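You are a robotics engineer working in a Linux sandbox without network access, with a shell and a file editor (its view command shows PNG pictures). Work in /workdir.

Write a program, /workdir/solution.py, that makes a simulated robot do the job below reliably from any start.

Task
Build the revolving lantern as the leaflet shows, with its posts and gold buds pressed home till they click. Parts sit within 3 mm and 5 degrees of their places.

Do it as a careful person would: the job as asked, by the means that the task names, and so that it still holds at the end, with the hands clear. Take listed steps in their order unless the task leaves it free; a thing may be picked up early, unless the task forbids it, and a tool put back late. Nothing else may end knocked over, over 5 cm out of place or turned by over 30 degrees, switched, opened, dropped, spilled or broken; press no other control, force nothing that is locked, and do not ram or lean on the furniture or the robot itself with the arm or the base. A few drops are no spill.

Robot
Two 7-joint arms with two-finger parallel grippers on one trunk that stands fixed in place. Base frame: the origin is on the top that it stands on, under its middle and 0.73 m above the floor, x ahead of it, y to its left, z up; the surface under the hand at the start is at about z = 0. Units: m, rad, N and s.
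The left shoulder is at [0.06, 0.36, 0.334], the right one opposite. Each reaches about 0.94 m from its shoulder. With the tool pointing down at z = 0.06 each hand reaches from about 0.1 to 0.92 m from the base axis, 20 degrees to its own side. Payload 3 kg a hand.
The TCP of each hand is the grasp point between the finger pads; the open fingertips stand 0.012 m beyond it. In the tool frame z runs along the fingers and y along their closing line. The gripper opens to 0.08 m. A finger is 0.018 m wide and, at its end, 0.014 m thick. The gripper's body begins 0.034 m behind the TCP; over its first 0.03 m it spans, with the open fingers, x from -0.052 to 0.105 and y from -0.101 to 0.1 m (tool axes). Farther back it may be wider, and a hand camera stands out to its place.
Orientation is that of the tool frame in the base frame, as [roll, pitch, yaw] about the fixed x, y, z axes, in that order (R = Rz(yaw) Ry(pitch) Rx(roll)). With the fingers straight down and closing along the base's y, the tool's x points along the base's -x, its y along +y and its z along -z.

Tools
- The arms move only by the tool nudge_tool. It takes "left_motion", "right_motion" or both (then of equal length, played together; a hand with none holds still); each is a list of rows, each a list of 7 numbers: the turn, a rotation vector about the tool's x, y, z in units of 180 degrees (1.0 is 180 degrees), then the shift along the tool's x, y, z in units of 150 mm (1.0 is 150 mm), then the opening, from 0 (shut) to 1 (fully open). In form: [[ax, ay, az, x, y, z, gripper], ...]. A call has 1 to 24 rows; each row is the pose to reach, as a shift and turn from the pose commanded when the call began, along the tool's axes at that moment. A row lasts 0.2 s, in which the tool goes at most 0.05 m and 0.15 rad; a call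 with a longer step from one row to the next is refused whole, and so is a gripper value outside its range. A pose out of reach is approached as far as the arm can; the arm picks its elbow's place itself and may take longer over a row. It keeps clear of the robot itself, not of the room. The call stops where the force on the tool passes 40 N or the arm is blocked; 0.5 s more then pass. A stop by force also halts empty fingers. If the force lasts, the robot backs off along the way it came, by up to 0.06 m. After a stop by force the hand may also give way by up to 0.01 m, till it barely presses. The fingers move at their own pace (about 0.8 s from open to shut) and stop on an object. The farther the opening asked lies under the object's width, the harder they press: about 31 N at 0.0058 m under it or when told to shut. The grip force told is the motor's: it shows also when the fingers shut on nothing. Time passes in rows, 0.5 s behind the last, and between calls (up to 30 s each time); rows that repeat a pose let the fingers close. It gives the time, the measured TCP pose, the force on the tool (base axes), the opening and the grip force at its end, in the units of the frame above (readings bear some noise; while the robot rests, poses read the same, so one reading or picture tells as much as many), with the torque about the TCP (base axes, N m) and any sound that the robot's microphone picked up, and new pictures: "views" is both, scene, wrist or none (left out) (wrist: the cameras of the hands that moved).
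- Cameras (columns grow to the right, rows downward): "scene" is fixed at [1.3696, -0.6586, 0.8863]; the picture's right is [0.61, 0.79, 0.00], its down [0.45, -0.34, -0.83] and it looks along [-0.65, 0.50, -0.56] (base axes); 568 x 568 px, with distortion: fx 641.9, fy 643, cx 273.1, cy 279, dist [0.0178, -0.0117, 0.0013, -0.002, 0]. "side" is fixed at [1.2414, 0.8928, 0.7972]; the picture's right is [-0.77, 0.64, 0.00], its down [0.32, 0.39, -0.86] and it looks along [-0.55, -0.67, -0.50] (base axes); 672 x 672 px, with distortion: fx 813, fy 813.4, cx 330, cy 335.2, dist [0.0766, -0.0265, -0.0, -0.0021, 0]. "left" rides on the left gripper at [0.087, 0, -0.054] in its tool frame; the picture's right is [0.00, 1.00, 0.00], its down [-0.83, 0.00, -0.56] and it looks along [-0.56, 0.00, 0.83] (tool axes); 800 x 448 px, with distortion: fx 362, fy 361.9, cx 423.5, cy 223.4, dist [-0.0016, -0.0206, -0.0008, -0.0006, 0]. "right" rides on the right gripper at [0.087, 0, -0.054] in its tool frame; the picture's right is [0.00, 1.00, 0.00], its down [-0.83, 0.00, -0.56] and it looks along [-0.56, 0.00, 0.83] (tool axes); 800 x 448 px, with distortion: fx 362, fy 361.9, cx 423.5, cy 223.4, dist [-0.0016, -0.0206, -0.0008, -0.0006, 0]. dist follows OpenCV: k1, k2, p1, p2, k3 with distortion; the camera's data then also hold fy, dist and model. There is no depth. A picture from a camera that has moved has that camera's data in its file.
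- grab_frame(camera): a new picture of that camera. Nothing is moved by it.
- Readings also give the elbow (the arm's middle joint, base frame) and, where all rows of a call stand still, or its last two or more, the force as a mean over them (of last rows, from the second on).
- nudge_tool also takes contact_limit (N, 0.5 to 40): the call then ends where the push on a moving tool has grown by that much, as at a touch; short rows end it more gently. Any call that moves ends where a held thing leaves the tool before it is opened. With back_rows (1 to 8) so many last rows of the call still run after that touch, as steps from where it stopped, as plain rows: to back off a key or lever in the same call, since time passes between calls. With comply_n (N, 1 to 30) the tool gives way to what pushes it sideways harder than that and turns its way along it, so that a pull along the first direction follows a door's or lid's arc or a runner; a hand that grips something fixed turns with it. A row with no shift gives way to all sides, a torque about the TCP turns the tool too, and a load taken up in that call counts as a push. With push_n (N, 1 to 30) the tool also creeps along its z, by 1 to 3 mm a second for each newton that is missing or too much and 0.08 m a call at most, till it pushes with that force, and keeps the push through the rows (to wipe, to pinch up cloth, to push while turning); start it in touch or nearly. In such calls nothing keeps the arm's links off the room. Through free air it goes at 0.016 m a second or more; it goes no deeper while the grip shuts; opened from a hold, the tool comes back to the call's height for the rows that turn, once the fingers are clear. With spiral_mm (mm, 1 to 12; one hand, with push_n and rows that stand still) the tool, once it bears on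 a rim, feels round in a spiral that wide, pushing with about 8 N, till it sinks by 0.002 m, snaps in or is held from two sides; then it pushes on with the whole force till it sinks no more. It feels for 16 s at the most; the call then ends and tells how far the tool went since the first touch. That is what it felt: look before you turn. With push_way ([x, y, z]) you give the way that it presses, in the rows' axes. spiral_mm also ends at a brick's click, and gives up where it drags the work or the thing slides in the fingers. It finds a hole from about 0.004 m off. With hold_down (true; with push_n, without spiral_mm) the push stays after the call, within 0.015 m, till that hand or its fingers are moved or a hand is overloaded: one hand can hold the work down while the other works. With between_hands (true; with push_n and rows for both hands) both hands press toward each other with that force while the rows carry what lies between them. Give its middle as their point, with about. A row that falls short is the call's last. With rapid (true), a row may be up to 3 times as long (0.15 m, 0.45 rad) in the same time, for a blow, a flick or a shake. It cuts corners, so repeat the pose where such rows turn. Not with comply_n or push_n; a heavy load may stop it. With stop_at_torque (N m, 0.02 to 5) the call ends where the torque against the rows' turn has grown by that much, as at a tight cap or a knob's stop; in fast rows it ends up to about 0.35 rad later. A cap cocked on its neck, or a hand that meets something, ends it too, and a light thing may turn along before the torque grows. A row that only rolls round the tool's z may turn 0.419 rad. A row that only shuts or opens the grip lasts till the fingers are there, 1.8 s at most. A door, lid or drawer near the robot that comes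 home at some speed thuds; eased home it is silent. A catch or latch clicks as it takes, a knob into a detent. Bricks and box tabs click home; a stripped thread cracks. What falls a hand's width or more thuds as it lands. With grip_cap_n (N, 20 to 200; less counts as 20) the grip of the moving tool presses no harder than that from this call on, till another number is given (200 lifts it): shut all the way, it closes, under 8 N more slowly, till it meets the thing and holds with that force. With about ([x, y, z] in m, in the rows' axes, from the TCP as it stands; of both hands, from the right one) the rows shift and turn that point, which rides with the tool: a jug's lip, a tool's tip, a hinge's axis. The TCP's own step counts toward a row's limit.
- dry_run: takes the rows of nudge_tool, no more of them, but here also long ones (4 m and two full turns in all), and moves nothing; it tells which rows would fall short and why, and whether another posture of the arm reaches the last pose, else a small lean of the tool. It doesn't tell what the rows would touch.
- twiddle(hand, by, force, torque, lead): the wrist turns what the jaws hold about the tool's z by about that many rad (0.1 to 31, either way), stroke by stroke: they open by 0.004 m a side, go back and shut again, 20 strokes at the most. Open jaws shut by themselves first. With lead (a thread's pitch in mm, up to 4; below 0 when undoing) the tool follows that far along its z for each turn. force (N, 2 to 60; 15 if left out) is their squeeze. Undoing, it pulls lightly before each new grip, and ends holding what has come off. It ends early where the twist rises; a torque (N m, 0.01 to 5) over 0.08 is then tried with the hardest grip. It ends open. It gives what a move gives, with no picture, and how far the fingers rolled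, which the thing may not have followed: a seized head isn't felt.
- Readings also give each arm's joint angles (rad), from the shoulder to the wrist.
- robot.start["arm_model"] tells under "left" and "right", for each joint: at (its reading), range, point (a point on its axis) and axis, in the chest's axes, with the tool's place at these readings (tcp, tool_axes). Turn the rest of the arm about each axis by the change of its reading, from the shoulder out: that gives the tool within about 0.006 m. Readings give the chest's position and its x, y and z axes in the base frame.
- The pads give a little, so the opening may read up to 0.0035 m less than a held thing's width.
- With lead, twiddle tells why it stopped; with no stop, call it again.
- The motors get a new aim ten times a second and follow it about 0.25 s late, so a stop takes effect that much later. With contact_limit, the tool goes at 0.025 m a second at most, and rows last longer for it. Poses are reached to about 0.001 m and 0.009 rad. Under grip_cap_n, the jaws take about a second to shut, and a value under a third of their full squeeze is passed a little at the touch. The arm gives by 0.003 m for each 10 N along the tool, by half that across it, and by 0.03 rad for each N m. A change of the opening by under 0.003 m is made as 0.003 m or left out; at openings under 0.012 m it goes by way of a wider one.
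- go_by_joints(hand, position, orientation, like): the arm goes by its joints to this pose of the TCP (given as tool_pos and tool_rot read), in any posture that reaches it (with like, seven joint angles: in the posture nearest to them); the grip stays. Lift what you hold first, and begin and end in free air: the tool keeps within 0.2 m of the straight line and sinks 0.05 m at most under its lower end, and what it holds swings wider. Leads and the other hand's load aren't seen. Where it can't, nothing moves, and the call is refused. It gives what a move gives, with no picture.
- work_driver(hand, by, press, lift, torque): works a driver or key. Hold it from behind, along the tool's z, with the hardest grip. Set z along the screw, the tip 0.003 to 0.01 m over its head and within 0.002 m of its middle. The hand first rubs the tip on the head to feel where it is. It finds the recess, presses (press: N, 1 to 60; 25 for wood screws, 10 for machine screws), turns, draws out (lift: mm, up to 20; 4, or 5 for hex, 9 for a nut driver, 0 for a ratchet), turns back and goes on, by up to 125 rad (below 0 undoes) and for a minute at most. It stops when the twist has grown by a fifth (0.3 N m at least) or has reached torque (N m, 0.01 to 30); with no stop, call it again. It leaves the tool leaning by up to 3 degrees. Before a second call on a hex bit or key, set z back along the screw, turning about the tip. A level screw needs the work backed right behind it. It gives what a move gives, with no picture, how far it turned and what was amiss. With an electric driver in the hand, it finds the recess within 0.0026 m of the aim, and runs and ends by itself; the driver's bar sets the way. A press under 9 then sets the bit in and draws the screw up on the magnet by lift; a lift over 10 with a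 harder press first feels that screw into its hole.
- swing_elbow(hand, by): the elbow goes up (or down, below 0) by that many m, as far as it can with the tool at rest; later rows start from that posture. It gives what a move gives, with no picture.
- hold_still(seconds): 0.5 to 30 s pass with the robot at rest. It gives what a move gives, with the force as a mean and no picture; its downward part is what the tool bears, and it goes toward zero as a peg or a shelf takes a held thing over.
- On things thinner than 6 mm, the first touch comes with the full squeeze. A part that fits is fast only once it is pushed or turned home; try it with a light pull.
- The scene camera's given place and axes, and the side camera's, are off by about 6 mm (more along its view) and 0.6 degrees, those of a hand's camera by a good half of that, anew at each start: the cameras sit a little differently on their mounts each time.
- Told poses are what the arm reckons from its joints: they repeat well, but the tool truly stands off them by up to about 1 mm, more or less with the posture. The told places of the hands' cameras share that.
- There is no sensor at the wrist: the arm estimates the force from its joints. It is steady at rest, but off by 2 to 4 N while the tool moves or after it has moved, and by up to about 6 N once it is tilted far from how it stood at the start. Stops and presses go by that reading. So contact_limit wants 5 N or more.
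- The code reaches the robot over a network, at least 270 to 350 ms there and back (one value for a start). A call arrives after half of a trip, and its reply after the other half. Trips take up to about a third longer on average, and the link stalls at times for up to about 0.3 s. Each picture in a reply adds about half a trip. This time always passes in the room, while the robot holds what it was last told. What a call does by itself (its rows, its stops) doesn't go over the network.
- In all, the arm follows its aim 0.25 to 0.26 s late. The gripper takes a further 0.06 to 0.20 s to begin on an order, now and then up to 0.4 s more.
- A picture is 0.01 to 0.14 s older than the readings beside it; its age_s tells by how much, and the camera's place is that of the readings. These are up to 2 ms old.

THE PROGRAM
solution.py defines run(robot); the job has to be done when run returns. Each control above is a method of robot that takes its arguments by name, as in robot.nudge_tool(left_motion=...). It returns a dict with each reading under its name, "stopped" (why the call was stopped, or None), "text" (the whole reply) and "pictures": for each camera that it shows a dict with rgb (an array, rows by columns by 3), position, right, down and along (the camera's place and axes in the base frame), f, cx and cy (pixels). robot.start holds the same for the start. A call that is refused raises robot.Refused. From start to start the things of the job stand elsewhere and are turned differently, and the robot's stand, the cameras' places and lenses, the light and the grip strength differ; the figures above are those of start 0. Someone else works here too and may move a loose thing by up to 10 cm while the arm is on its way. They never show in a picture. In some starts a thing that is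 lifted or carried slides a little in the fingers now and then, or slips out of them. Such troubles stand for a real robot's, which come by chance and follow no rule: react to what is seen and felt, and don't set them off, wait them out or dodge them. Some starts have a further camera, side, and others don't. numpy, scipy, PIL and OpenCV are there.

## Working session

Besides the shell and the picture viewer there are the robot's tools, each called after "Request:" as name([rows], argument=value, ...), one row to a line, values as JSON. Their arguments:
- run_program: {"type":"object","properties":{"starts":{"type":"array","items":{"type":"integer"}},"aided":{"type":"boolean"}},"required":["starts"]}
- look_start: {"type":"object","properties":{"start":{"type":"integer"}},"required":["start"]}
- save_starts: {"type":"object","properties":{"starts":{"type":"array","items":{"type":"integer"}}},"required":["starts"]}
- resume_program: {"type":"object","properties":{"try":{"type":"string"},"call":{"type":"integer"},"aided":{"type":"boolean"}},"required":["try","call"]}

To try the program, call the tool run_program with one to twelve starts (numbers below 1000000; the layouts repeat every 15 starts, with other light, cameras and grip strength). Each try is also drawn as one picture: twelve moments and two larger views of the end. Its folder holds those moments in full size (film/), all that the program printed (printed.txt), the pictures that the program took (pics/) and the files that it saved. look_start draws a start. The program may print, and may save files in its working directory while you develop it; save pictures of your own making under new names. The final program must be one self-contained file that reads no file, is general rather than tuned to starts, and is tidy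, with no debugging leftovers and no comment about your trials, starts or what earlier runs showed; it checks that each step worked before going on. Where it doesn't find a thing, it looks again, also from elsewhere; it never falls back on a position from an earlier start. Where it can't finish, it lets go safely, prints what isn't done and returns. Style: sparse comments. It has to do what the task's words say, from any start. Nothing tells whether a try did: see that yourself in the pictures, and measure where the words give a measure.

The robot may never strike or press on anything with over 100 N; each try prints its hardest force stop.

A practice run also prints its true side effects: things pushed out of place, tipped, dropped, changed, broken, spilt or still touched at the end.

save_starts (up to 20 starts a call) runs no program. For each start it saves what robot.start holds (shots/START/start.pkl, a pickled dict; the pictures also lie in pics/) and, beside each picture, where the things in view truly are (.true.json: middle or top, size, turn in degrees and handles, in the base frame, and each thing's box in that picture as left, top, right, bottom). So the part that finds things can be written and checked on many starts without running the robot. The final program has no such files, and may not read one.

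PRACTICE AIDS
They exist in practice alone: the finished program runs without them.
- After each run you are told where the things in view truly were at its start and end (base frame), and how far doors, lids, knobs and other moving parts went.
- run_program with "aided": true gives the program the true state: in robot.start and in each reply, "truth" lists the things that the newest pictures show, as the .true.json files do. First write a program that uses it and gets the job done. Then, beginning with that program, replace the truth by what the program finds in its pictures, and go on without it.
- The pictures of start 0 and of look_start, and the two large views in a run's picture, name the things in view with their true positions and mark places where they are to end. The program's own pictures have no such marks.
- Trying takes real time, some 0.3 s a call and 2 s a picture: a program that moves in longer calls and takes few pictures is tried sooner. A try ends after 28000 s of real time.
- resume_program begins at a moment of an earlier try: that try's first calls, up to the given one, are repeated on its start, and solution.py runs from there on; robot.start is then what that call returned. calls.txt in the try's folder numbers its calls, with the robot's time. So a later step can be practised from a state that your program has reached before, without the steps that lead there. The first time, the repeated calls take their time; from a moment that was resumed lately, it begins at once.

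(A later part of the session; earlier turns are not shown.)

```bash
cd /workdir/dev && cat src/f_kit.py src/g_scene.py
```

```text
# ---------------------------------------------------------------- the parts

@dataclass(eq=False)
class Grip:
    pose: np.ndarray     # of the tool, in the part's frame
    width: float
    play: float          # between each open finger and the part
    cost: float
    rough: bool = False  # good only for the part as it lies

    @property
    def opening(self):
        return self.width + 2 * self.play


def top_grips(height, width, play=10, pitches=(0,), yaws=(0,)):
    """Grips from above at a height on the part's axis; mm and degrees."""
    return [Grip(hand_pose(Z * height / 1000, yaw * DEG, pitch * DEG), width / 1000, play / 1000,
                 abs(pitch) / 10 + yaw / 100) for pitch in pitches for yaw in yaws]


def side_grips(height, width, play, pitches):
    """Grips across the axis, with the camera toward either end, deep and shallow."""
    return [Grip(hand_pose(Z * height / 1000, 0, s * pitch * DEG) @ pose(-Z * back / 1000), width / 1000, play / 1000,
                 (90 - pitch) / 20 + 0.5 * (s < 0) + 0.2 * (back - 3))
            for pitch in pitches for s in (1, -1) for back in (3.5, 6)]


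def rough_grips(part):
    """Grips from all sides that reach past a small part's outermost points, for tight spots."""
    grips = []
    for yaw, pitch in itertools.product(range(0, 360, 10), (0, 15, -15, 30, -30)) if part.shape.radius < 0.03 else ():
        tool = hand_pose(part.middle, yaw * DEG, pitch * DEG)
        cloud = carry(inv(tool), part.cloud)
        ends = np.array([cloud[s * cloud[:, 1] > (s * cloud[:, 1]).max() - 0.0005].mean(0) for s in (-1, 1)])
        (x, y, _), (skew, width, _) = ends.mean(0), ends[1] - ends[0]
        for aside, past in itertools.product((0, 0.003, -0.003, 0.0055, -0.0055), (0.008, 0.005, 0.0025)):
            if abs(skew) / 2 + abs(aside) < 0.0085:
                place = tool @ pose((x + aside, y, ends[:, 2].max() + past - 0.012))
                cost = 0.5 + abs(pitch) / 40 + 100 * (abs(aside) + abs(skew)) + 0.003 / past
                grips.append(Grip(inv(part.pose) @ place, width, 0.004, cost, rough=True))
    return grips


@dataclass
class Kind:
    name: str
    shape: Shape
    seats: list             # where they go, in the base's frame
    turns: int              # its symmetry; 0 is round
    marks: list             # the solids to search for
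    stances: list           # how it may rest
    tries: int              # how many of these to fit at each likely place
    spread: tuple           # how far off a likely place may be
    least: float            # the support that counts as found
    grips: list             # for putting it in
    lead: float             # height over its seat at which it is lined up
    entered: float          # height over its seat below which it has found its way in
    clicks: bool = False
    rack: Shape = None
    side_grips: list = ()   # for standing it up

    @property
    def nearby(self):
        return np.minimum(self.spread, (4, 4, 1, 8, 8, 8))

    @property
    def spins(self):
        count = self.turns or 24
        return [spin(Z * 2 * np.pi * k / count) for k in range(count)]

    def matched(self, goal, now):
        """The goal, turned by the part's symmetry to be most like the present pose."""
        yaw = twist_between(goal, now)
        return goal @ spin(Z * (yaw - wrap(yaw, 2 * np.pi / self.turns) if self.turns else yaw))


class Part(Thing):
    def __init__(self, kind, place):
        super().__init__(kind.shape, place)
        self.kind = kind

    @property
    def stands(self):
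        return tilt_of(self.pose) < 30 * DEG


def corner_seats(z):
    return [upright((x * PITCH, y * PITCH, z)) for x, y in CORNERS]


def screen_kind(name, shape, way):
    seats = [upright(s * PITCH * way, np.pi / 2 * way[0]) for s in (-1, 1)]
    return Kind(name, shape, seats, 2, [0], resting(shape, 0.016, turns=(0, 90)), 1, (5, 5, 2, 3, 3, 3), 0.3,
                top_grips(133, 4, 9), lead=0.168, entered=0.006, rack=SCREEN_RACK)


COMPASS = range(0, 360, 45)
POSTS = Kind('post', POST, corner_seats(-0.014), 4, [0, 1, 2, 3], resting(POST, 0.014), 1, (5, 5, 1, 2, 2, 2), 0.33,
             top_grips(147, 16), lead=0.024, entered=0.009, clicks=True, rack=POST_RACK)
LAMPS = Kind('lamp', LAMP, [pose()], 0, [0, 1],
             resting(LAMP, TRAY_TOP) + resting(LAMP, 0) + resting(LAMP, 0.001, [90, 100.3], range(0, 360, 20)), 3,
             (6, 6, 6, 8, 8, 8), 0.28, top_grips(97, 4, 10, (0, 12, -12, 24, -24)), lead=0.018, entered=0.004,
             side_grips=side_grips(52, 16, 10, (90, 80, 70, 60)))
DRUMS = Kind('drum', DRUM, [pose(Z * 0.030)], 0, [3],
             resting(DRUM, TRAY_TOP) + resting(DRUM, 0.002, [13], COMPASS) + resting(DRUM, 0.006, [90], range(0, 360, 20)),
             4, (8, 8, 6, 8, 8, 8), 0.4, top_grips(99, 16, 10, (0, 15, -15)), lead=0.095, entered=0.005,
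             side_grips=side_grips(101, 16, 10, (80, 70, 60, 50)))
YELLOWS = screen_kind('yellow screen', YELLOW_SCREEN, X)
PINKS = screen_kind('pink screen', PINK_SCREEN, Y)
FRAMES = Kind('top frame', FRAME, [pose(Z * 0.142)], 4, list(range(6)),
              resting(FRAME, TRAY_TOP, turns=range(0, 90, 10)), 1, (6, 6, 5, 3, 3, 6), 0.45,
              top_grips(24, 21, yaws=(0, 30, 60)), lead=0.03, entered=0.004)
BUDS = Kind('bud', BUD, corner_seats(0.151), 0, [0], resting(BUD, 0.006) + resting(BUD, 0.006, [90], COMPASS), 9,
            (6, 6, 8, 15, 15, 15), 0.42, top_grips(15, 22, 7, (0, 15, -15)), lead=0.02, entered=0.007, clicks=True,
            side_grips=side_grips(13.5, 22, 6, (90, 75)))
STEPS = [POSTS, LAMPS, DRUMS, YELLOWS, PINKS, FRAMES, BUDS]


# ---------------------------------------------------------------- the scene

class Scene:
    """What is known of the table: the fixed things, the lantern so far and the loose parts."""

    def __init__(self):
        self.tray, self.table, self.fixed, self.lantern, self.loose = None, None, [], [], []

    @property
    def base(self):
        return self.lantern[0].pose

    def things(self, *but):
        return [t for t in self.fixed + self.lantern + self.loose if t not in but]

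    def parts(self, kind):
        return [part for part in self.loose if part.kind is kind]

    def missing(self, kind):
        return len(kind.seats) - sum(thing.shape is kind.shape for thing in self.lantern + self.loose)

    def filled(self, kind, seat):
        return any(t.shape is kind.shape and gap(at(t.pose), at(self.base @ seat)) < 0.01 for t in self.lantern)

    def build_in(self, part, seat):
        self.loose.remove(part)
        self.lantern.append(Thing(part.shape, part.kind.matched(self.base @ seat, part.pose)))

    def ground(self, points):
        """The height of what lies under points; before the first look round, of the tallest part."""
        if self.tray is None:
            return 0.2
        return TRAY_TOP * (np.abs(carry(inv(self.tray.pose), points)[..., :2]) < TRAY.boxes[0, 1, :2]).all(-1)

    def move_lantern(self, move):
        for thing in self.lantern:
            thing.pose = move @ thing.pose

    def bounds(self, margin=0.17):
        corners = carry(self.tray.pose, box_corners(TRAY.boxes))[:, :2]
        return corners.min(0) - (0.08, margin), corners.max(0) + (0.08, margin)

    def find_base(self, views):
        chart = Chart(views, [], (0.2, -0.5), (0.8, 0.5))
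        return next(chart.peaks(BASE.solids[:1], resting(BASE, 0.02, turns=range(0, 90, 6)), 1), [None])[0]

    def find_lantern(self, views, others):
        """Looks for the lantern all round the place where it stood."""
        results = []
        for step in (pose((x, y, 0)) for x, y in itertools.product(np.linspace(-0.09, 0.09, 7), repeat=2)):
            group = [thing.moved(step) for thing in self.lantern]
            move, share = fit(group, views, others, (15, 15, 0.3, 0.02, 0.02, 8), step @ self.base, (24, 12, 5, 2.5))
            results.append((share, move @ step))
        share, move = max(results, key=lambda result: result[0])
        if share > 0.3:
            self.move_lantern(move)

    def find_furniture(self, views, base):
        """Adds the tray, the table's extent, the leaflet and any white counter beside the table."""
        base = upright(at(base), wrap(yaw_of(base), np.pi / 2))
        self.lantern = [Thing(BASE, base)]
        tray = Thing(TRAY, shifted(base, Z * (TRAY_TOP - BASE_TOP)))
        self.tray = tray.moved(fit([tray], views, self.lantern, (20, 20, 0.01, 0.01, 0.01, 4), reaches=(40, 20, 8, 4))[0])
        self.fixed = [self.tray]
        low, high = self.bounds(0.4)
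        chart = Chart(views, self.lantern, low - (0.1, 0), high + (0.1, 0))

        total, count = chart.map(TABLE, 0)
        spans = [line[total.sum(k) > 0.3 * count.sum(k) + 1] for k, line in enumerate(chart.lines)]
        self.table = np.array([np.percentile(np.r_[span, tray.cloud[:, k]], (0, 100)) for k, span in enumerate(spans)]).T

        leaning = [upright(Z * 0.004, a * DEG) @ spin(-Y * 29.3 * DEG) for a in range(-24, 25, 3)]
        for poses in chart.peaks(LEAFLET.solids[:1], leaning, 1):
            guesses = [Thing(LEAFLET, poses[0] @ pose(Y * d)) for d in np.arange(-0.12, 0.13, 0.04)]
            fits = [(*fit([g], views, self.things(), (20, 30, 1, 0.5, 0.5, 5), g.pose, (24, 12, 6, 3)), g) for g in guesses]
            move, share, guess = max(fits, key=lambda f: f[1])
            if share > 0.3:
                self.fixed.append(guess.moved(move))

        total, count = chart.map(WHITE, 0.06)
        ys = chart.lines[1] - at(tray.pose)[1]
        white = ys[total.sum(1) > 0.5 * count.sum(1) + 1]
        for side in (-1, 1):
            beyond = side * white[side * white > TRAY.boxes[0, 1, 1]]
            if len(beyond):
                self.fixed.append(Thing(COUNTER, upright(at(tray.pose), np.pi * (side < 0)) @ pose(Y * beyond.min())))

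    def find(self, kind, views, count, bounds):
        """Up to count more parts of a kind that the views show."""
        known, results = self.things(), []
        marks = [kind.shape.solids[k] for k in kind.marks]
        for poses in Chart(views, self.things(self.tray), *bounds, self.table).peaks(marks, kind.stances, count + 5):
            thing, share = identify([Thing(kind.shape, p) for p in poses[:kind.tries]], views, known, kind.spread)
            roofed = first_hit(self.fixed, thing.middle, Z[None])[0][0] < np.inf
            if share > kind.least and -0.008 < thing.bottom < 0.02 and not roofed:
                results.append((share, Part(kind, self.settled(kind, thing.pose))))
        found = []
        for _, part in sorted(results, key=lambda result: -result[0]):
            if all(gap(part.middle, other.middle) > 0.018 for other in found):
                found.append(part)
        return found[:count]

    def gather(self, kinds, views, bounds):
        """Adds the missing parts that the views show, with the racks that they stand in."""
        for kind in filter(self.missing, kinds):
            found = self.find(kind, views, self.missing(kind), bounds)
            self.loose += found
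            self.fixed += [Thing(kind.rack, upright(at(p.pose), yaw_of(p.pose))) for p in found if kind.rack]

    def settled(self, kind, place):
        """A measured pose, put level and down on what it nearly rests on."""
        if kind.rack:
            return place
        middle, axis = carry(place, kind.shape.middle), place[:3, 2]
        tilt = min(map(tilt_of, kind.stances), key=lambda t: abs(t - tilt_of(place)))
        if abs(tilt - tilt_of(place)) < 5 * DEG:
            axis = unit(axis * (1, 1, 0)) * np.sin(tilt) + Z * np.cos(tilt)
        thing = Thing(kind.shape, pointing(middle, axis))
        if kind.turns:
            thing.pose = thing.pose @ spin(Z * twist_between(thing.pose, place))
        thing.pose = shifted(thing.pose, middle - thing.middle)
        cloud = thing.cloud
        drops = [(cloud[:, 2] - level).min() for level in (self.ground(cloud), BASE_TOP, BASE_TOP + 0.15)]
        drop = min(drops, key=abs)
        return shifted(thing.pose, -Z * drop * (abs(drop) < 0.0045))

    def stations(self, things):
        """Places on the lantern's flat top where a hand lying level can stand a part."""
        framed = any(t.shape is FRAME and t not in self.loose for t in things)
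        spot = pose((0.066, 0, 0.15) if framed else (0.06, 0, 0))
        return [self.base @ turn @ spot for turn in POSTS.spins]

    def free_places(self, part, stances):
        """Roomy places on the tray and the table for a part in these stances, the best first."""
        grid = carry(self.tray.pose, list(itertools.product(np.arange(-0.125, 0.2, 0.02), np.arange(-0.52, 0.53, 0.02), [0])))
        grid[:, 2] = self.ground(grid)
        others = cKDTree(np.concatenate([t.cloud[:, :2] for t in self.things(part, self.tray)]))
        merits = []
        for stance in stances:
            points = grid[:, None] + carry(stance, part.shape.cloud[::len(part.shape.cloud) // 40])
            room = others.query(points[..., :2], distance_upper_bound=0.06)[0].min(1, initial=0.06)
            room *= ((points[..., :2] > self.table[0] + 0.06) & (points[..., :2] < self.table[1] - 0.06)).all((1, 2))
            for edge in np.c_[CORNERS * 0.012, np.zeros(4)]:
                room *= (self.ground(points + edge) == grid[:, 2:]).all(1)
            crowding = np.maximum(0.2 - np.linalg.norm(grid - at(self.base), axis=1), 0)
            merit = room - 0.03 * (np.linalg.norm(grid - part.middle, axis=1) + (grid[:, 2] == 0)) - 0.3 * crowding
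            chosen = []
            for k in np.argsort(-merit):
                if room[k] > 0.018 and all(gap(grid[k], other) > 0.05 for other in chosen):
                    chosen.append(grid[k])
                    merits.append((merit[k], shifted(stance, grid[k])))
        return [place for _, place in sorted(merits, key=lambda m: -m[0])]


class Room:
    """The free space among things. Distances are reckoned up to REACH."""
    REACH = 0.03

    def __init__(self, scene, things):
        points = np.concatenate([t.cloud for t in things])
        self.scene, self.points = scene, points[np.argsort(points[:, 1])]

    def near(self, low, high):
        low, high = low - self.REACH, high + self.REACH
        points = self.points[slice(*np.searchsorted(self.points[:, 1], (low[1], high[1])))]
        points = points[(points[:, 2] > low[2]) & (points[:, 2] < high[2])]
        return points[(points[:, 0] > low[0]) & (points[:, 0] < high[0])]

    def boxes(self, boxes, place, floor=0):
        """How far boxes are from the things, and how far over the ground or a higher floor."""
        corners = carry(place, box_corners(boxes))
        over = (corners[:, 2] - np.maximum(self.scene.ground(corners), floor)).min()
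        if over < 0:
            return 0, over
        points = carry(inv(place), self.near(corners.min(0), corners.max(0)))
        return min(box_distance(boxes, points), self.REACH), over

    def hand(self, tool, opening, floor=0):
        room = np.array(self.boxes(finger_boxes(opening), tool, floor))
        return room if room.min() < 0 else np.minimum(room, np.array(self.boxes(HAND_BOXES, tool, floor)) - 0.003)

    def arm(self, model, q):
        centres, radii = model.balls(q)
        points = self.near(centres.min((0, 1)) - radii.max(), centres.max((0, 1)) + radii.max())[::3]
        apart = cKDTree(points).query(centres, distance_upper_bound=0.15)[0]
        other_shoulder = model.points[0, :2] * (1, -1)
        apart = np.minimum(apart, np.linalg.norm(centres[..., :2] - other_shoulder, axis=2) - 0.15)
        return (np.minimum(apart, centres[..., 2] - self.scene.ground(centres)) - radii).min()

    def passage(self, arm, tool, floor=0):
        """The room round a hand and its load."""
        room = self.hand(tool, arm.read('opening'), floor).min()
        return min(room, *self.boxes(arm.load.shape.boxes, tool @ arm.load.pose, floor)) if arm.load else room


# ---------------------------------------------------------------- planning

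HOVER = pose(-0.06 * Z)


@dataclass
class Plan:
    cost: float
    arm: object
    part: Part
    grip: Grip
    pick: np.ndarray
    place: np.ndarray

    @property
    def goal(self):
        return self.place @ inv(self.grip.pose)


def cheapest(plans):
    return min(filter(None, plans), key=lambda plan: plan.cost, default=None)


class Planner:
    """Ways to take a part in one of some grips and put it at one of some goals."""

    def __init__(self, room, arms, kind, grips, goals, failed):
        self.room, self.arms, self.spins, self.grips = room, arms, np.array(kind.spins), grips
        self.failed = [(plan.arm, tool) for plan in failed for tool in (plan.pick, plan.place)]
        self.aim_at(goals)

    def aim_at(self, goals):
        self.goals, self.placings = goals, {}

    def choices(self, grip, place, most_lean=110, margin=0.0015):
        """Clear tool poses that have a part in this grip at the place, each with its cost."""
        tools = place @ self.spins[:1 if grip.rough else None] @ grip.pose
        leans, slants, found = np.arccos(np.clip(-tools[:, 2, 2], -1, 1)), np.abs(tools[:, 2, 1]), []
        for k in np.flatnonzero((leans < most_lean * DEG) & (slants < 0.4)):
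            apart, over = self.room.hand(tools[k], grip.opening)
            if leans[k] > 5 * DEG and apart > margin:
                apart = min(apart, self.room.hand(tools[k] @ HOVER, grip.opening)[0])
            if apart > margin and over > 0.001:
                found.append((0.008 / apart + leans[k] + 2 * slants[k], tools[k]))
        return found

    def failures(self, arm, tool):
        return sum(a is arm and gap(at(tool), at(T)) < 0.02 and angle_between(tool, T) < 0.7 for a, T in self.failed)

    def reach(self, arm, choices):
        """The cost and the pose of the choice that suits an arm best."""
        choices = [(cost + 0.5 * gap(carry(tool, -0.2 * Z), arm.model.points[0]) + self.failures(arm, tool), tool)
                   for cost, tool in choices if arm.sign * at(tool)[1] > -0.3]
        choices = sorted((c for c in choices if self.failures(arm, c[1]) < 2), key=lambda choice: choice[0])[:30]
        options = arm.model.postures([tool for _, tool in choices], arm.joints, 0.1) if choices else []
        for cost, n, q in sorted(((cost + choices[n][0], n, q) for cost, n, q in options), key=lambda o: o[0]):
            tool = choices[n][1]
            if self.room.arm(arm.model, q) > 0.012 and arm.model.gate(tool, q, 0.33):
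                nearby, good = arm.model.inverse(np.array([tool @ HOVER, shifted(tool, Z * 0.06)]), [q, q], relax=False)
                if good.all() and self.room.arm(arm.model, nearby) > 0.008:
                    return cost, tool
        return np.inf, None

    def placing(self, grip):
        if grip not in self.placings:
            choices = [choice for goal in self.goals for choice in self.choices(grip, goal)]
            self.placings[grip] = [self.reach(arm, choices) for arm in self.arms]
        return self.placings[grip]

    def picks(self, part, margin=0.0015):
        """The grips that leave a margin round the hand, each with its choices, the best first."""
        picks = [(grip, self.choices(grip, part.pose, 50, margin)) for grip in self.grips]
        return sorted((pick for pick in picks if pick[1]), key=lambda pick: pick[0].cost + min(c for c, _ in pick[1]))

    def narrow_down(self, part):
        """Keeps only the best few of the grips in which an arm can take this part."""
        usable = (grip for grip, choices in self.picks(part)[:100]
                  if any(self.reach(arm, choices)[0] < np.inf for arm in self.arms))
        self.grips = list(itertools.islice(usable, 8))

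    def plan(self, part, margin=0.0015):
        """The best way for this part, or None."""
        plans = []
        for tried, (grip, choices) in enumerate(self.picks(part, margin)[:12] if self.goals else ()):
            if plans and tried > 2:
                break
            for arm, (second, place) in zip(self.arms, self.placing(grip)):
                first, pick = self.reach(arm, choices if second < np.inf else [])
                if pick is not None:
                    plans.append(Plan(grip.cost + first + second, arm, part, grip, pick, place))
        return cheapest(plans)
```

```bash
cd /workdir/dev && cat src/h_arm.py
```

```text
# ---------------------------------------------------------------- the arms

FLOOR = 0.11  # fast moves stay above any part that may have been moved


class Link:
    """The robot's controls, with the newest readings and whether a click was heard."""

    def __init__(self, robot):
        self.robot, self.readings, self.clicked = robot, robot.start, False

    def call(self, control, **arguments):
        try:
            self.readings = getattr(self.robot, control)(**arguments)
        except self.robot.Refused as refusal:
            raise NoWay(f'{control} was refused: {refusal}') from None
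        self.clicked |= bool(re.search('heard:.*(snap|click)', self.readings['text']))
        return self.readings


class Arm:
    """One arm, with the pose and opening that it was last told.

    load is the part that it holds, in the tool's frame; grasp and width are its pose and width as gripped."""

    def __init__(self, link, side):
        start = link.readings
        self.link, self.side, self.sign = link, side, 1 if side == 'left' else -1
        chest = pose(start['chest position'], np.array(start['chest axes']).T)
        self.model = Kinematics(start['arm_model'][side], chest)
        self.aim, self.opening = self.tool, 0.08
        self.load = self.grasp = self.width = None
        self.camera = Camera(start['pictures'][side], self.tool)
        self.told_mount = self.camera.mount

    def read(self, name):
        return self.link.readings[f'{self.side}_{name}']

    @property
    def tool(self):
        return pose(self.read('tool_pos'), Rotation.from_euler('xyz', self.read('tool_rot')).as_matrix())

    @property
    def joints(self):
        return np.array(self.read('joint angles'))

    @property
    def empty(self):
        return self.read('opening') < 0.0015

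    @property
    def held(self):
        return Part(self.load.kind, self.aim @ self.load.pose)

    @property
    def body(self):
        boxes = np.r_[HAND_BOXES, finger_boxes(self.read('opening'))]
        return Thing(Shape([brick(PLAIN, *b) for b in boxes], spacing=0.015, skin=0.02), self.tool)

    def row(self, turn=(0, 0, 0), shift=(0, 0, 0)):
        return np.r_[np.divide(turn, np.pi), np.divide(shift, 0.15), min(self.opening / 0.08, 1)].tolist()

    def view(self, picture, blockers):
        tool = pose(self.read('tool_pos'), Camera(picture, np.eye(4)).mount @ inv(self.told_mount))
        return View(self.camera, picture['rgb'], tool, self.read('opening'), blockers)

    def check_load(self):
        if self.load and self.read('opening') < max(self.width - 0.004, 0.0015):
            self.width = self.read('opening')
            raise Trouble(f'the {self.load.kind.name} has slipped' + ' out' * self.empty)

    def slide(self, target, step=0.012, limit=None, rest=0):
        """Moves in a straight line; with a limit, only till it touches. Tells whether it got there."""
        start, move = self.aim, inv(self.aim) @ target
        turn, shift = rotvec(move), at(move)
        count = int(np.clip(np.ceil(max(np.linalg.norm(shift) / step, np.linalg.norm(turn) / 0.1)), 1, 24 - rest))
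        shares = np.minimum(np.arange(1, count + rest + 1) / count, 1)
        options = {'contact_limit': limit} if limit else {}
        reply = self.link.call('nudge_tool', **{self.side + '_motion': [self.row(s * turn, s * shift) for s in shares]},
                               **options)
        self.aim = target
        if 'out of reach' in reply['text'] and np.linalg.norm(at(self.tool) - at(target)) > 0.004:
            self.aim = self.tool
            raise Trouble(f'the {self.side} arm fell short')
        if reply['stopped']:
            share = carry(inv(start), at(self.tool)) @ shift / max(shift @ shift, 1e-12)
            on_line = start @ pose(share * shift, rot(np.clip(share, 0, 1) * turn))
            self.aim = on_line if limit else self.tool
        self.check_load()
        if reply['stopped'] and not limit:
            raise Trouble(f'the {self.side} arm was stopped: {reply["stopped"]}')
        return not reply['stopped']

    def descend(self, target):
        """Comes to the target from above, so that friction leaves the joints as it will on the way further down."""
        if at(self.aim)[2] < at(target)[2] + 0.008:
            self.slide(shifted(target, Z * 0.01))
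        if not self.slide(target, step=0.004, limit=10) and at(self.tool)[2] > at(target)[2] + 0.002:
            self.slide(shifted(self.aim, Z * 0.03))
            raise Trouble(f'the {self.load.kind.name} touched too early')

    def grip(self, opening):
        self.opening = opening
        self.link.call('nudge_tool', **{self.side + '_motion': [self.row()]})

    def jump(self, target, q):
        reply = self.link.call('go_by_joints', hand=self.side, position=at(target).tolist(),
                               orientation=[float(angle) for angle in roll_pitch_yaw(target)], like=q.tolist())
        self.aim = self.tool if reply['stopped'] else target
        self.check_load()
        if reply['stopped']:
            raise Trouble(f'the {self.side} arm was stopped: {reply["stopped"]}')

    def straight(self, room, start, end, q):
        """Whether the straight move between two poses is clear, begun in the posture q."""
        move = inv(start) @ end
        tools = np.array([start @ pose(s * at(move), rot(s * rotvec(move))) for s in np.linspace(0.1, 1, 10)])
        least = min(room.passage(self, start), room.passage(self, end), 0.015) - 0.001
        if any(room.passage(self, tool) < least for tool in tools):
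            return False
        line, good = self.model.inverse(tools[4:], [q] * 6, relax=False)
        return good.all() and room.arm(self.model, line) > 0.004

    def routes(self, room, target):
        """Yields clear ways to the target: a pose to rise to, and the poses and postures of a joint move from there."""
        for _, _, q in self.model.postures([target], self.joints):
            for level in np.arange(min(at(self.aim)[2], at(target)[2]), 0.55, 0.025):
                over = [shifted(T, Z * max(level - at(T)[2], 0)) for T in (self.aim, target)]
                if min(room.passage(self, T, FLOOR) for T in over) < 0.02:
                    continue
                start, first = self.model.gate(self.aim, self.joints, level) or (over[0], self.joints)
                end, last = self.model.gate(target, q, level) or (None, q)
                line = np.linspace(first, last, 25)
                tools = self.model.forward(line)[0]
                if (end is not None and room.arm(self.model, line) > 0.015 and room.arm(self.model, q) > 0.004
                        and all(room.passage(self, T, FLOOR) > 0.02 for T in tools)
                        and (gap(at(start), at(self.aim)) < 0.01 or self.straight(room, self.aim, start, self.joints))
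                        and (gap(at(end), at(target)) < 0.01 or self.straight(room, target, end, q))):
                    step = 24 // min(int(np.abs(last - first)[:6].max() / 1.1) + 1, 4)
                    yield start, [(tools[k], line[k]) for k in range(step, 24, step)] + [(end, last)]

    def cross(self, room, target):
        """Gets near the target by the joints; where the robot refuses one way, by another."""
        for skip in (0, 2, 5):
            start, legs = next(itertools.islice(self.routes(room, target), skip, None), (None, None))
            if not legs:
                break
            if not np.allclose(self.aim, start, atol=1e-3):
                self.slide(start, step=0.03)
            with suppress(NoWay):
                for tool, q in legs:
                    self.jump(tool, q)
                return
        raise NoWay(f'the {self.side} arm has no clear way')

    def travel(self, room, target):
        near = np.linalg.norm(at(target) - at(self.aim)) < 0.15 and angle_between(self.aim, target) < 0.6
        if not (near and self.straight(room, self.aim, target, self.joints)):
            self.cross(room, target)
        if not np.allclose(self.aim, target, atol=2e-4):
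            self.slide(target)
```

```bash
cd /workdir/dev && cat src/i_job.py
```

```text
# ---------------------------------------------------------------- the job

ATTEMPTS = 8
PECKS = 0.0013 * np.array([0 * X, 0 * X, X, -X, Y, -Y, *(1.4 * (x * X + y * Y) for x, y in CORNERS)])
SEARCH_ORDER = [FRAMES, DRUMS, POSTS, YELLOWS, PINKS, LAMPS, BUDS]


def gaze(point, height, yaw, pitch, roll=0):
    """The tool pose at a height from which its camera faces a point; angles in degrees."""
    tool = hand_pose(Z * height, yaw * DEG, pitch * DEG, roll * DEG)
    eye, sight = carry(tool, (0.087, 0, -0.054)), tool[:3, :3] @ (-0.5, 0, 0.866)
    return shifted(tool, point - eye - sight * (point[2] - eye[2]) / sight[2])


class Job:
    def __init__(self, robot):
        self.link, self.scene = Link(robot), Scene()
        self.arms = [Arm(self.link, side) for side in ('left', 'right')]
        self.plan, self.failed = None, []   # the move in hand, and those that went wrong in this step
        self.clue = None                    # where a part went missing

    # -------- moving and looking

    def other(self, arm):
        return self.arms[arm is self.arms[0]]

    def room(self, arm):
        return Room(self.scene, self.scene.things() + [self.other(arm).body])

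    def park(self, arm):
        arm.travel(self.room(arm), hand_pose((0.42, arm.sign * 0.56, 0.38)))

    def go(self, arm, target):
        """Travels to a pose, with the other arm out of the way."""
        other = self.other(arm)
        reach = min(other.sign * (at(other.aim) - carry(target, -d * Z))[1] for d in (0, 0.25))
        if reach < 0.24:
            self.park(other)
        arm.travel(self.room(arm), target)

    def watch(self, arm, target):
        """Places the other hand where it sees the lantern while this one works at the target."""
        other = self.other(arm)
        post = gaze(at(self.scene.base) + Z * 0.11, 0.29, -other.sign * 118, -20)
        beyond = max(other.sign * (carry(T, -d * Z) - at(post))[1] for d in (0, 0.25) for T in (target, arm.aim))
        post = shifted(post, Y * other.sign * max(beyond + 0.245, 0))
        if gap(at(post), at(other.aim)) > 0.04 or angle_between(post, other.aim) > 0.1:
            other.travel(self.room(other), post)

    def look(self, *arms):
        reply = self.link.call('nudge_tool', **{arm.side + '_motion': [arm.row()] for arm in arms}, views='wrist')
        for arm in arms:
            arm.check_load()
        return [arm.view(reply['pictures'][arm.side], [self.other(arm).body]) for arm in arms]

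    def visit(self, arm, poses):
        """Yields views from those of the poses to which there is a way."""
        for tool in poses:
            try:
                self.go(arm, tool)
            except NoWay:
                continue
            yield from self.look(arm)

    def tour(self, arm, poses):
        arm.grip(0.08)
        return list(self.visit(arm, poses))

    def sweep(self, yaw, pitch, x, ys):
        return [view for arm in self.arms for view in self.tour(
            arm, [hand_pose((x, arm.sign * y + 0.02, 0.33), -arm.sign * yaw * DEG, pitch * DEG) for y in ys])]

    # -------- finding

    def survey(self):
        """Looks over the table, calibrates both cameras on the base, and finds everything."""
        views = self.sweep(0, 30, 0.51, (0.08, 0.28, 0.48))
        base = self.scene.find_base(views)
        if base is None:
            views += self.sweep(180, 12, 0.5, (0.08, 0.28, 0.48))
            base = self.scene.find_base(views)
        if base is None:
            raise Trouble('the base is not to be seen')
        bases = []
        for arm in self.arms[::-1]:
            turns = [(0, 5, 0), (45, 10, 20), (90, 30, -10), (135, 10, -20), (180, 25, 0)]
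            poses = [gaze(at(base), 0.26, -arm.sign * yaw, pitch, -arm.sign * roll) for yaw, pitch, roll in turns]
            poses += [hand_pose((0.45, arm.sign * y + 0.04, 0.31), -arm.sign * np.pi, 12 * DEG) for y in (0.24, 0.46)]
            views += self.tour(arm, poses)
            own = [view for view in views if view.camera is arm.camera]
            balance(arm.camera, own, base)
            place, share = calibrate(arm.camera, own, base, ())
            if share < 0.5:
                raise Trouble(f'the {arm.side} camera does not make out the base')
            bases.append(place)
        self.scene.find_furniture(views, bases[0])
        self.scene.gather(SEARCH_ORDER, views, self.scene.bounds())
        if any(self.scene.missing(kind) for kind in STEPS):
            self.search(SEARCH_ORDER)

    def search(self, kinds):
        """Looks for missing parts: round the place where one was last, then all over the table."""
        scene, clue, views = self.scene, self.clue, []
        self.clue = None
        if clue is not None:
            arm = self.arms[int(clue[1] < 0)]
            spot = np.r_[clue[:2], 0.03]
            views = self.tour(arm, [gaze(spot, 0.31, -arm.sign * yaw, 15) for yaw in (-60, 0, 60, 120, 180)])
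            low, high = scene.bounds()
            scene.gather(kinds, views, (np.maximum(low, clue[:2] - 0.2), np.minimum(high, clue[:2] + 0.2)))
        for yaw, pitch, x in ((0, 30, 0.56), (180, 20, 0.48), (90, 25, 0.42)):
            if any(scene.missing(kind) for kind in kinds):
                views += self.sweep(yaw, pitch, x, (0.06, 0.2, 0.34, 0.48))
                scene.gather(kinds, views, scene.bounds())

    def lose(self, part, why):
        self.clue = part.middle
        if part in self.scene.loose:
            self.scene.loose.remove(part)
        raise Trouble(f'the {part.kind.name} {why}')

    def track_part(self, part, views):
        others = self.scene.things(part)
        move, share = refit([part], views, others, part.kind.nearby)
        if not part.kind.rack:
            slid = refit([part], views, others, np.minimum(part.kind.nearby, (4, 4, 0.5, 0.1, 0.1, 8)))
            move, share = slid if slid[1] > share - 0.1 else (move, share)
        newest = outlines([part.moved(move)], views[-1:], others)
        if share < 0.5 * part.kind.least or support(newest) < 0.15 and sum(line.length.sum() for line in newest) > 120:
            self.lose(part, 'is not where it was')
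        part.pose = self.scene.settled(part.kind, move @ part.pose)

    def track_load(self, arm, views):
        """Measures how the load has slid and swivelled along the pads; gives its pose in the views."""
        tool, slip = views[0].tool, arm.load.pose @ inv(arm.grasp)
        last = tool @ pose(at(slip) * (1, 0, 1), rot(rotvec(slip) * Y)) @ arm.grasp
        best = 0.15
        for guess, reach in ((tool @ arm.grasp, 6), (last, 8), (last, 24), (shifted(last, -Z * 0.008), 16)):
            move, share = fit([Thing(arm.load.shape, guess)], views, self.scene.things(), (1, 0.4, 1.5, 0.3, 0.8, 0.4),
                              tool, (reach, reach / 2, 4, 2.5))
            if share > best:
                best, arm.load.pose = share + 0.12, inv(tool) @ move @ guess
        return tool @ arm.load.pose

    def track_lantern(self, views, others, seat):
        """Measures where the lantern stands, and makes the views agree with it round the seat."""
        scene = self.scene
        others = others + scene.fixed + scene.loose
        move, share = refit(scene.lantern, views, others, (2, 2, 0.3, 0.02, 0.02, 1), scene.base)
        if share < 0.25:
            scene.find_lantern(views, others)
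            raise Trouble('the lantern is not where it was')
        scene.move_lantern(move)
        firm = [thing for thing in scene.lantern if thing.shape in (BASE, POST)]
        for view in views:
            register(view, firm, others + scene.lantern[len(firm):], scene.base @ seat)

    # -------- handling

    def approach(self, plan):
        """Looks at the part from beside and from over it; gives the tool's pose for the grip."""
        arm, part, grip, room = plan.arm, plan.part, plan.grip, self.room(plan.arm)
        asides = (shifted(plan.pick @ pose((0, y, -0.09)), Z * z) for z in np.arange(0, 0.4, 0.03) for y in (0.07, -0.07))
        asides = [tool for tool in asides if room.passage(arm, tool) > 0.022][:4]
        views, pick = list(itertools.islice(self.visit(arm, asides), 1)), plan.pick
        for hover in (False, True) if views else (True,):
            if hover:
                self.go(arm, pick @ HOVER)
                views += self.look(arm)
            self.track_part(part, views)
            pick = part.kind.matched(part.pose, pick @ inv(grip.pose)) @ grip.pose
        room, posture = Room(self.scene, self.scene.things(part)), arm.model.inverse(pick[None], [arm.joints], relax=False)[0]
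        if room.hand(pick, grip.opening).min() < 0.0005 or room.arm(arm.model, posture) < 0.003:
            raise Trouble(f'there is no room round the {part.kind.name}')
        return pick

    def take(self, plan):
        """Grips a part, lifts it and sees how it sits in the fingers."""
        arm, part, grip = plan.arm, plan.part, plan.grip
        self.plan = plan
        arm.grip(grip.opening)
        pick = plan.pick = self.approach(plan)
        arm.slide(pick @ pose(-0.035 * Z))
        arm.slide(pick, step=0.005, limit=8)
        if np.linalg.norm(at(arm.tool) - at(pick)) > 0.003:
            arm.slide(pick @ HOVER)
            raise Trouble(f'the fingers met something at the {part.kind.name}')
        arm.grasp = pose(at(inv(arm.tool) @ pick) * (1, 0, 1)) @ inv(grip.pose)
        arm.grip(0)
        if not max(grip.width - 0.009, 0.0015) < arm.read('opening') < grip.width + 0.004:
            arm.grip(grip.opening)
            arm.slide(pick @ HOVER)
            self.lose(part, 'was not caught')
        self.scene.loose.remove(part)
        arm.load, arm.width = Part(part.kind, arm.grasp), arm.read('opening')
        arm.slide(shifted(pick, Z * 0.06), step=0.008)
        self.track_load(arm, self.look(arm))

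    def let_go(self, arm):
        """Opens the fingers; gives the part as it was left."""
        part = Part(arm.load.kind, arm.tool @ arm.load.pose)
        arm.load = None
        self.scene.loose.append(part)
        arm.grip(self.plan.grip.opening)
        return part

    def set_down(self, arm, tool):
        """Rests the load where it would be with the tool at this pose, had it not slipped."""
        kind, grip = arm.load.kind, self.plan.grip
        goal = tool @ inv(grip.pose)
        tool = shifted(tool, Z * (goal - tool @ arm.load.pose)[2, 3])
        self.go(arm, shifted(tool, Z * 0.04))
        if tilt_of(goal) < 5 * DEG:
            seen = self.track_load(arm, self.look(arm))
            true = kind.matched(goal, seen) @ inv(seen) @ arm.aim
            if self.room(arm).hand(true, grip.opening).min() > 0.001:
                tool = true
        heights = []
        for peck in [*PECKS[1:], None] if kind.rack else PECKS[:1]:
            peck = PECKS[1 + np.argmin(heights)] if peck is None else peck
            arm.slide(shifted(tool, peck + Z * 0.035))
            arm.slide(shifted(tool, peck - Z * 0.01), step=0.002, limit=6)
            heights.append(at(arm.tool)[2] - at(tool)[2])
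            if heights[-1] < 0.005:
                break
        part = self.let_go(arm)
        part.pose = self.scene.settled(kind, part.pose)
        arm.slide(arm.aim @ HOVER)

    def shift(self, plan):
        """Moves a part to another resting place."""
        self.take(plan)
        self.set_down(plan.arm, plan.place)

    def line_up(self, arm, seat):
        """Brings the load over its seat, by both cameras; gives the aim at which it would be seated."""
        kind = arm.load.kind
        for attempt in range(5):
            views = self.look(arm, self.other(arm))
            self.track_lantern(views, [arm.held], seat)
            seen = self.track_load(arm, views)
            goal = kind.matched(self.scene.base @ seat, seen)
            if attempt == 0 or angle_between(goal, seen) > 0.8 * DEG:
                tool = goal @ inv(seen) @ arm.aim
            else:
                tool = shifted(arm.aim, at(goal) - at(seen))
                if np.linalg.norm((at(goal) + Z * kind.lead - at(seen)) * (1, 1, 0.3)) < 0.0007:
                    break
            arm.descend(shifted(tool, Z * kind.lead))
        return tool

    def enter(self, arm, tool):
        """Lowers the load, slowly where it may touch; tells whether it has found its way in."""
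        kind = arm.load.kind
        stages = [(kind.lead - 0.036, 0.002), (0.008, 0.005)] if kind.lead > 0.05 else []
        for height, step in stages + [(0.002 if kind.clicks else -0.005, 0.002)]:
            if not arm.slide(shifted(tool, Z * height), step, limit=7):
                break
        return at(arm.tool)[2] - at(tool)[2] < kind.entered

    def press_home(self, arm, tool):
        """Presses till it clicks. The arm gives away from its shoulder, so the aim leans toward that."""
        way = -Z - 0.2 * unit((at(tool) - arm.model.points[0]) * (1, 1, 0))
        for depth in (0.009, 0.016):
            if not self.link.clicked:
                arm.slide(shifted(tool, way * depth), step=0.003, limit=36, rest=2)
                arm.slide(shifted(tool, Z * (at(arm.tool) - at(tool))[2]), step=0.005)
        return self.link.clicked

    def insert(self, plan, seat):
        """Takes a part, puts it in its seat and checks that it sits there."""
        arm, kind, scene = plan.arm, plan.part.kind, self.scene
        self.take(plan)
        self.watch(arm, plan.place)
        self.go(arm, shifted(plan.place, Z * (kind.lead + 0.012)))
        self.link.clicked = False
        for peck in PECKS:
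            tool = shifted(self.line_up(arm, seat), peck)
            if peck.any():
                arm.descend(shifted(tool, Z * kind.lead))
            entered = self.enter(arm, tool)
            if (self.link.clicked or entered and self.press_home(arm, tool)) if kind.clicks else entered:
                break
            arm.slide(shifted(tool, Z * (kind.lead + 0.01)), step=0.008)
        else:
            raise Trouble(f'the {kind.name} does not go in')
        part = self.let_go(arm)
        if kind.clicks:
            scene.build_in(part, seat)
        arm.slide(shifted(arm.aim, Z * 0.06))
        if not kind.clicks:
            self.check_seated(arm, part, seat)
            scene.build_in(part, seat)

    def check_seated(self, arm, part, seat):
        kind, scene = part.kind, self.scene
        views = self.look(arm, self.other(arm))
        self.track_lantern(views, [], seat)
        goal = Thing(kind.shape, kind.matched(scene.base @ seat, part.pose))
        move, share = refit([goal], views, scene.things(part), (0.7, 0.7, 1.5, 1, 1, 1))
        part.pose = move @ goal.pose
        if share < 0.5 * kind.least:
            self.lose(part, 'is not in its place')
        if np.linalg.norm(part.middle - goal.middle) > 0.003 or angle_between(goal.pose, part.pose) > 5 * DEG:
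            raise Trouble(f'the {kind.name} does not sit right')

    def put_back(self, arm):
        if arm.load.kind is POSTS and arm.width < 0.011:  # it has slid down and hangs by its peg
            grip = self.plan.grip.pose
            arm.load.pose = arm.grasp = inv(shifted(grip, Z * (0.174 - at(grip)[2])))
        self.set_down(arm, self.plan.pick)

    def put_below(self, arm):
        for _ in range(5):
            if not arm.slide(shifted(arm.aim, -Z * 0.1), step=0.005, limit=6):
                break
        part = self.let_go(arm)
        arm.slide(shifted(arm.aim, Z * 0.06))
        self.lose(part, 'had to be let go')

    def free_hands(self):
        """After a trouble: puts down what is held, or notes where it was lost."""
        for arm, put in itertools.product(self.arms, (self.put_back, self.put_below)):
            try:
                if arm.load and not arm.empty:
                    put(arm)
            except Trouble as trouble:
                print(f'On putting it down: {trouble}.')
            if arm.load and arm.empty:
                self.clue, arm.load = arm.held.middle, None

    # -------- planning

    def planner(self, part, grips, goals, things):
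        return Planner(Room(self.scene, things), self.arms, part.kind, grips, goals, self.failed)

    def onward(self, part, seats, things):
        """Gives a function that plans a part's next move among things: into a seat if it stands, else upright."""
        kind, scene = part.kind, self.scene
        free = scene.free_places(part, [pose()])
        spots = scene.stations(things) + [p for arm in self.arms for p in [p for p in free if arm.sign * at(p - scene.base)[1] > 0][:4]]
        inserter = self.planner(part, kind.grips, [scene.base @ seat for seat in seats], things)
        stander = self.planner(part, kind.side_grips, spots, things)
        return lambda there, margin=0.0015: (inserter if there.stands else stander).plan(there, margin)

    def plan_shift(self, part, later):
        """A way to stand a part up, or to bring it to a spot from which there is a way on, now or later."""
        kind, things = part.kind, self.scene.things(part)
        if part.stands:
            grips, stances, ways = kind.grips, [pose()], [later]
        else:
            now = self.onward(part, [], things)
            plan = now(part)
            if plan:
                return plan
            stances = resting(kind.shape, 0, [tilt_of(part.pose) / DEG], COMPASS)
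            grips, ways = [*kind.side_grips, *rough_grips(part)], [later, now]
        mover = self.planner(part, grips, [], things)
        mover.narrow_down(part)
        plans = []
        for place in self.scene.free_places(part, stances) if mover.grips else ():
            mover.aim_at([place])
            plan = mover.plan(part)
            then = plan and next(filter(None, (way(Part(kind, place), 0.004) for way in ways)), None)
            if then:
                plan.cost += then.cost
                plans.append(plan)
            if len(plans) == 4:
                break
        return cheapest(plans)

    def persist(self, kind, step):
        """Repeats a step for a kind of part till it reports that it is done."""
        self.failed = []
        for _ in range(ATTEMPTS):
            self.plan = None
            try:
                if self.clue is not None or not self.scene.parts(kind):
                    self.search([kind])
                if step():
                    return
            except Trouble as trouble:
                print(f'Trying again: {trouble}.')
                self.failed += [self.plan] if self.plan else []
                self.free_hands()
        raise Trouble(f'the {kind.name} could not be placed')

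    def install(self, kind, seat):
        """Puts a part into the seat, or moves one toward that; tells whether the seat is filled."""
        scene, parts = self.scene, self.scene.parts(kind)
        if scene.filled(kind, seat):
            return True
        grips = [*kind.grips, *kind.side_grips]
        plan = cheapest(self.planner(p, grips, [scene.base @ seat], scene.things(p)).plan(p) for p in parts)
        if plan:
            self.insert(plan, seat)
            return True
        ways = [(part, self.onward(part, [seat], scene.things(part))) for part in parts]
        plan = cheapest(way(part) for part, way in ways if not part.stands)
        plan = plan or next(filter(None, itertools.starmap(self.plan_shift, ways)), None)
        if not plan:
            raise Trouble(f'no {kind.name} is within reach')
        self.shift(plan)

    def make_reachable(self, kind):
        """Moves one part that would be hard to take once the steps before its own are done; tells if there is none."""
        scene, earlier = self.scene, STEPS[:STEPS.index(kind)]
        built = [Thing(k.shape, scene.base @ seat) for k in earlier for seat in k.seats]
        built += [Thing(kind.shape, scene.base @ seat) for seat in kind.seats[:-1]]
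        for part in scene.parts(kind):
            later = self.onward(part, kind.seats[-1:], scene.things(part, *(p for p in scene.loose if p.kind in earlier)) + built)
            ready = (part.stands or kind is BUDS) and later(part, 0.004)
            plan = not ready and self.plan_shift(part, later)
            if plan:
                self.shift(plan)
                return False
        return True

    def build(self):
        self.survey()
        for kind in (LAMPS, BUDS):
            with suppress(Trouble):
                self.persist(kind, lambda: self.make_reachable(kind))
        for kind in STEPS:
            for seat in kind.seats:
                self.persist(kind, lambda: self.install(kind, seat))

    def withdraw(self):
        self.free_hands()
        for arm in self.arms:
            try:
                self.park(arm)
            except Trouble as trouble:
                print(f'Could not withdraw: {trouble}.')


def run(robot):
    job = Job(robot)
    try:
        job.build()
        print('The lantern is built.')
    except Trouble as trouble:
        left = [(len(k.seats) - sum(t.shape is k.shape for t in job.scene.lantern), k.name) for k in STEPS]
        print(f'Stopped: {trouble}. Not placed:', ', '.join(f'{n} x {name}' for n, name in left if n))
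    job.withdraw()
```

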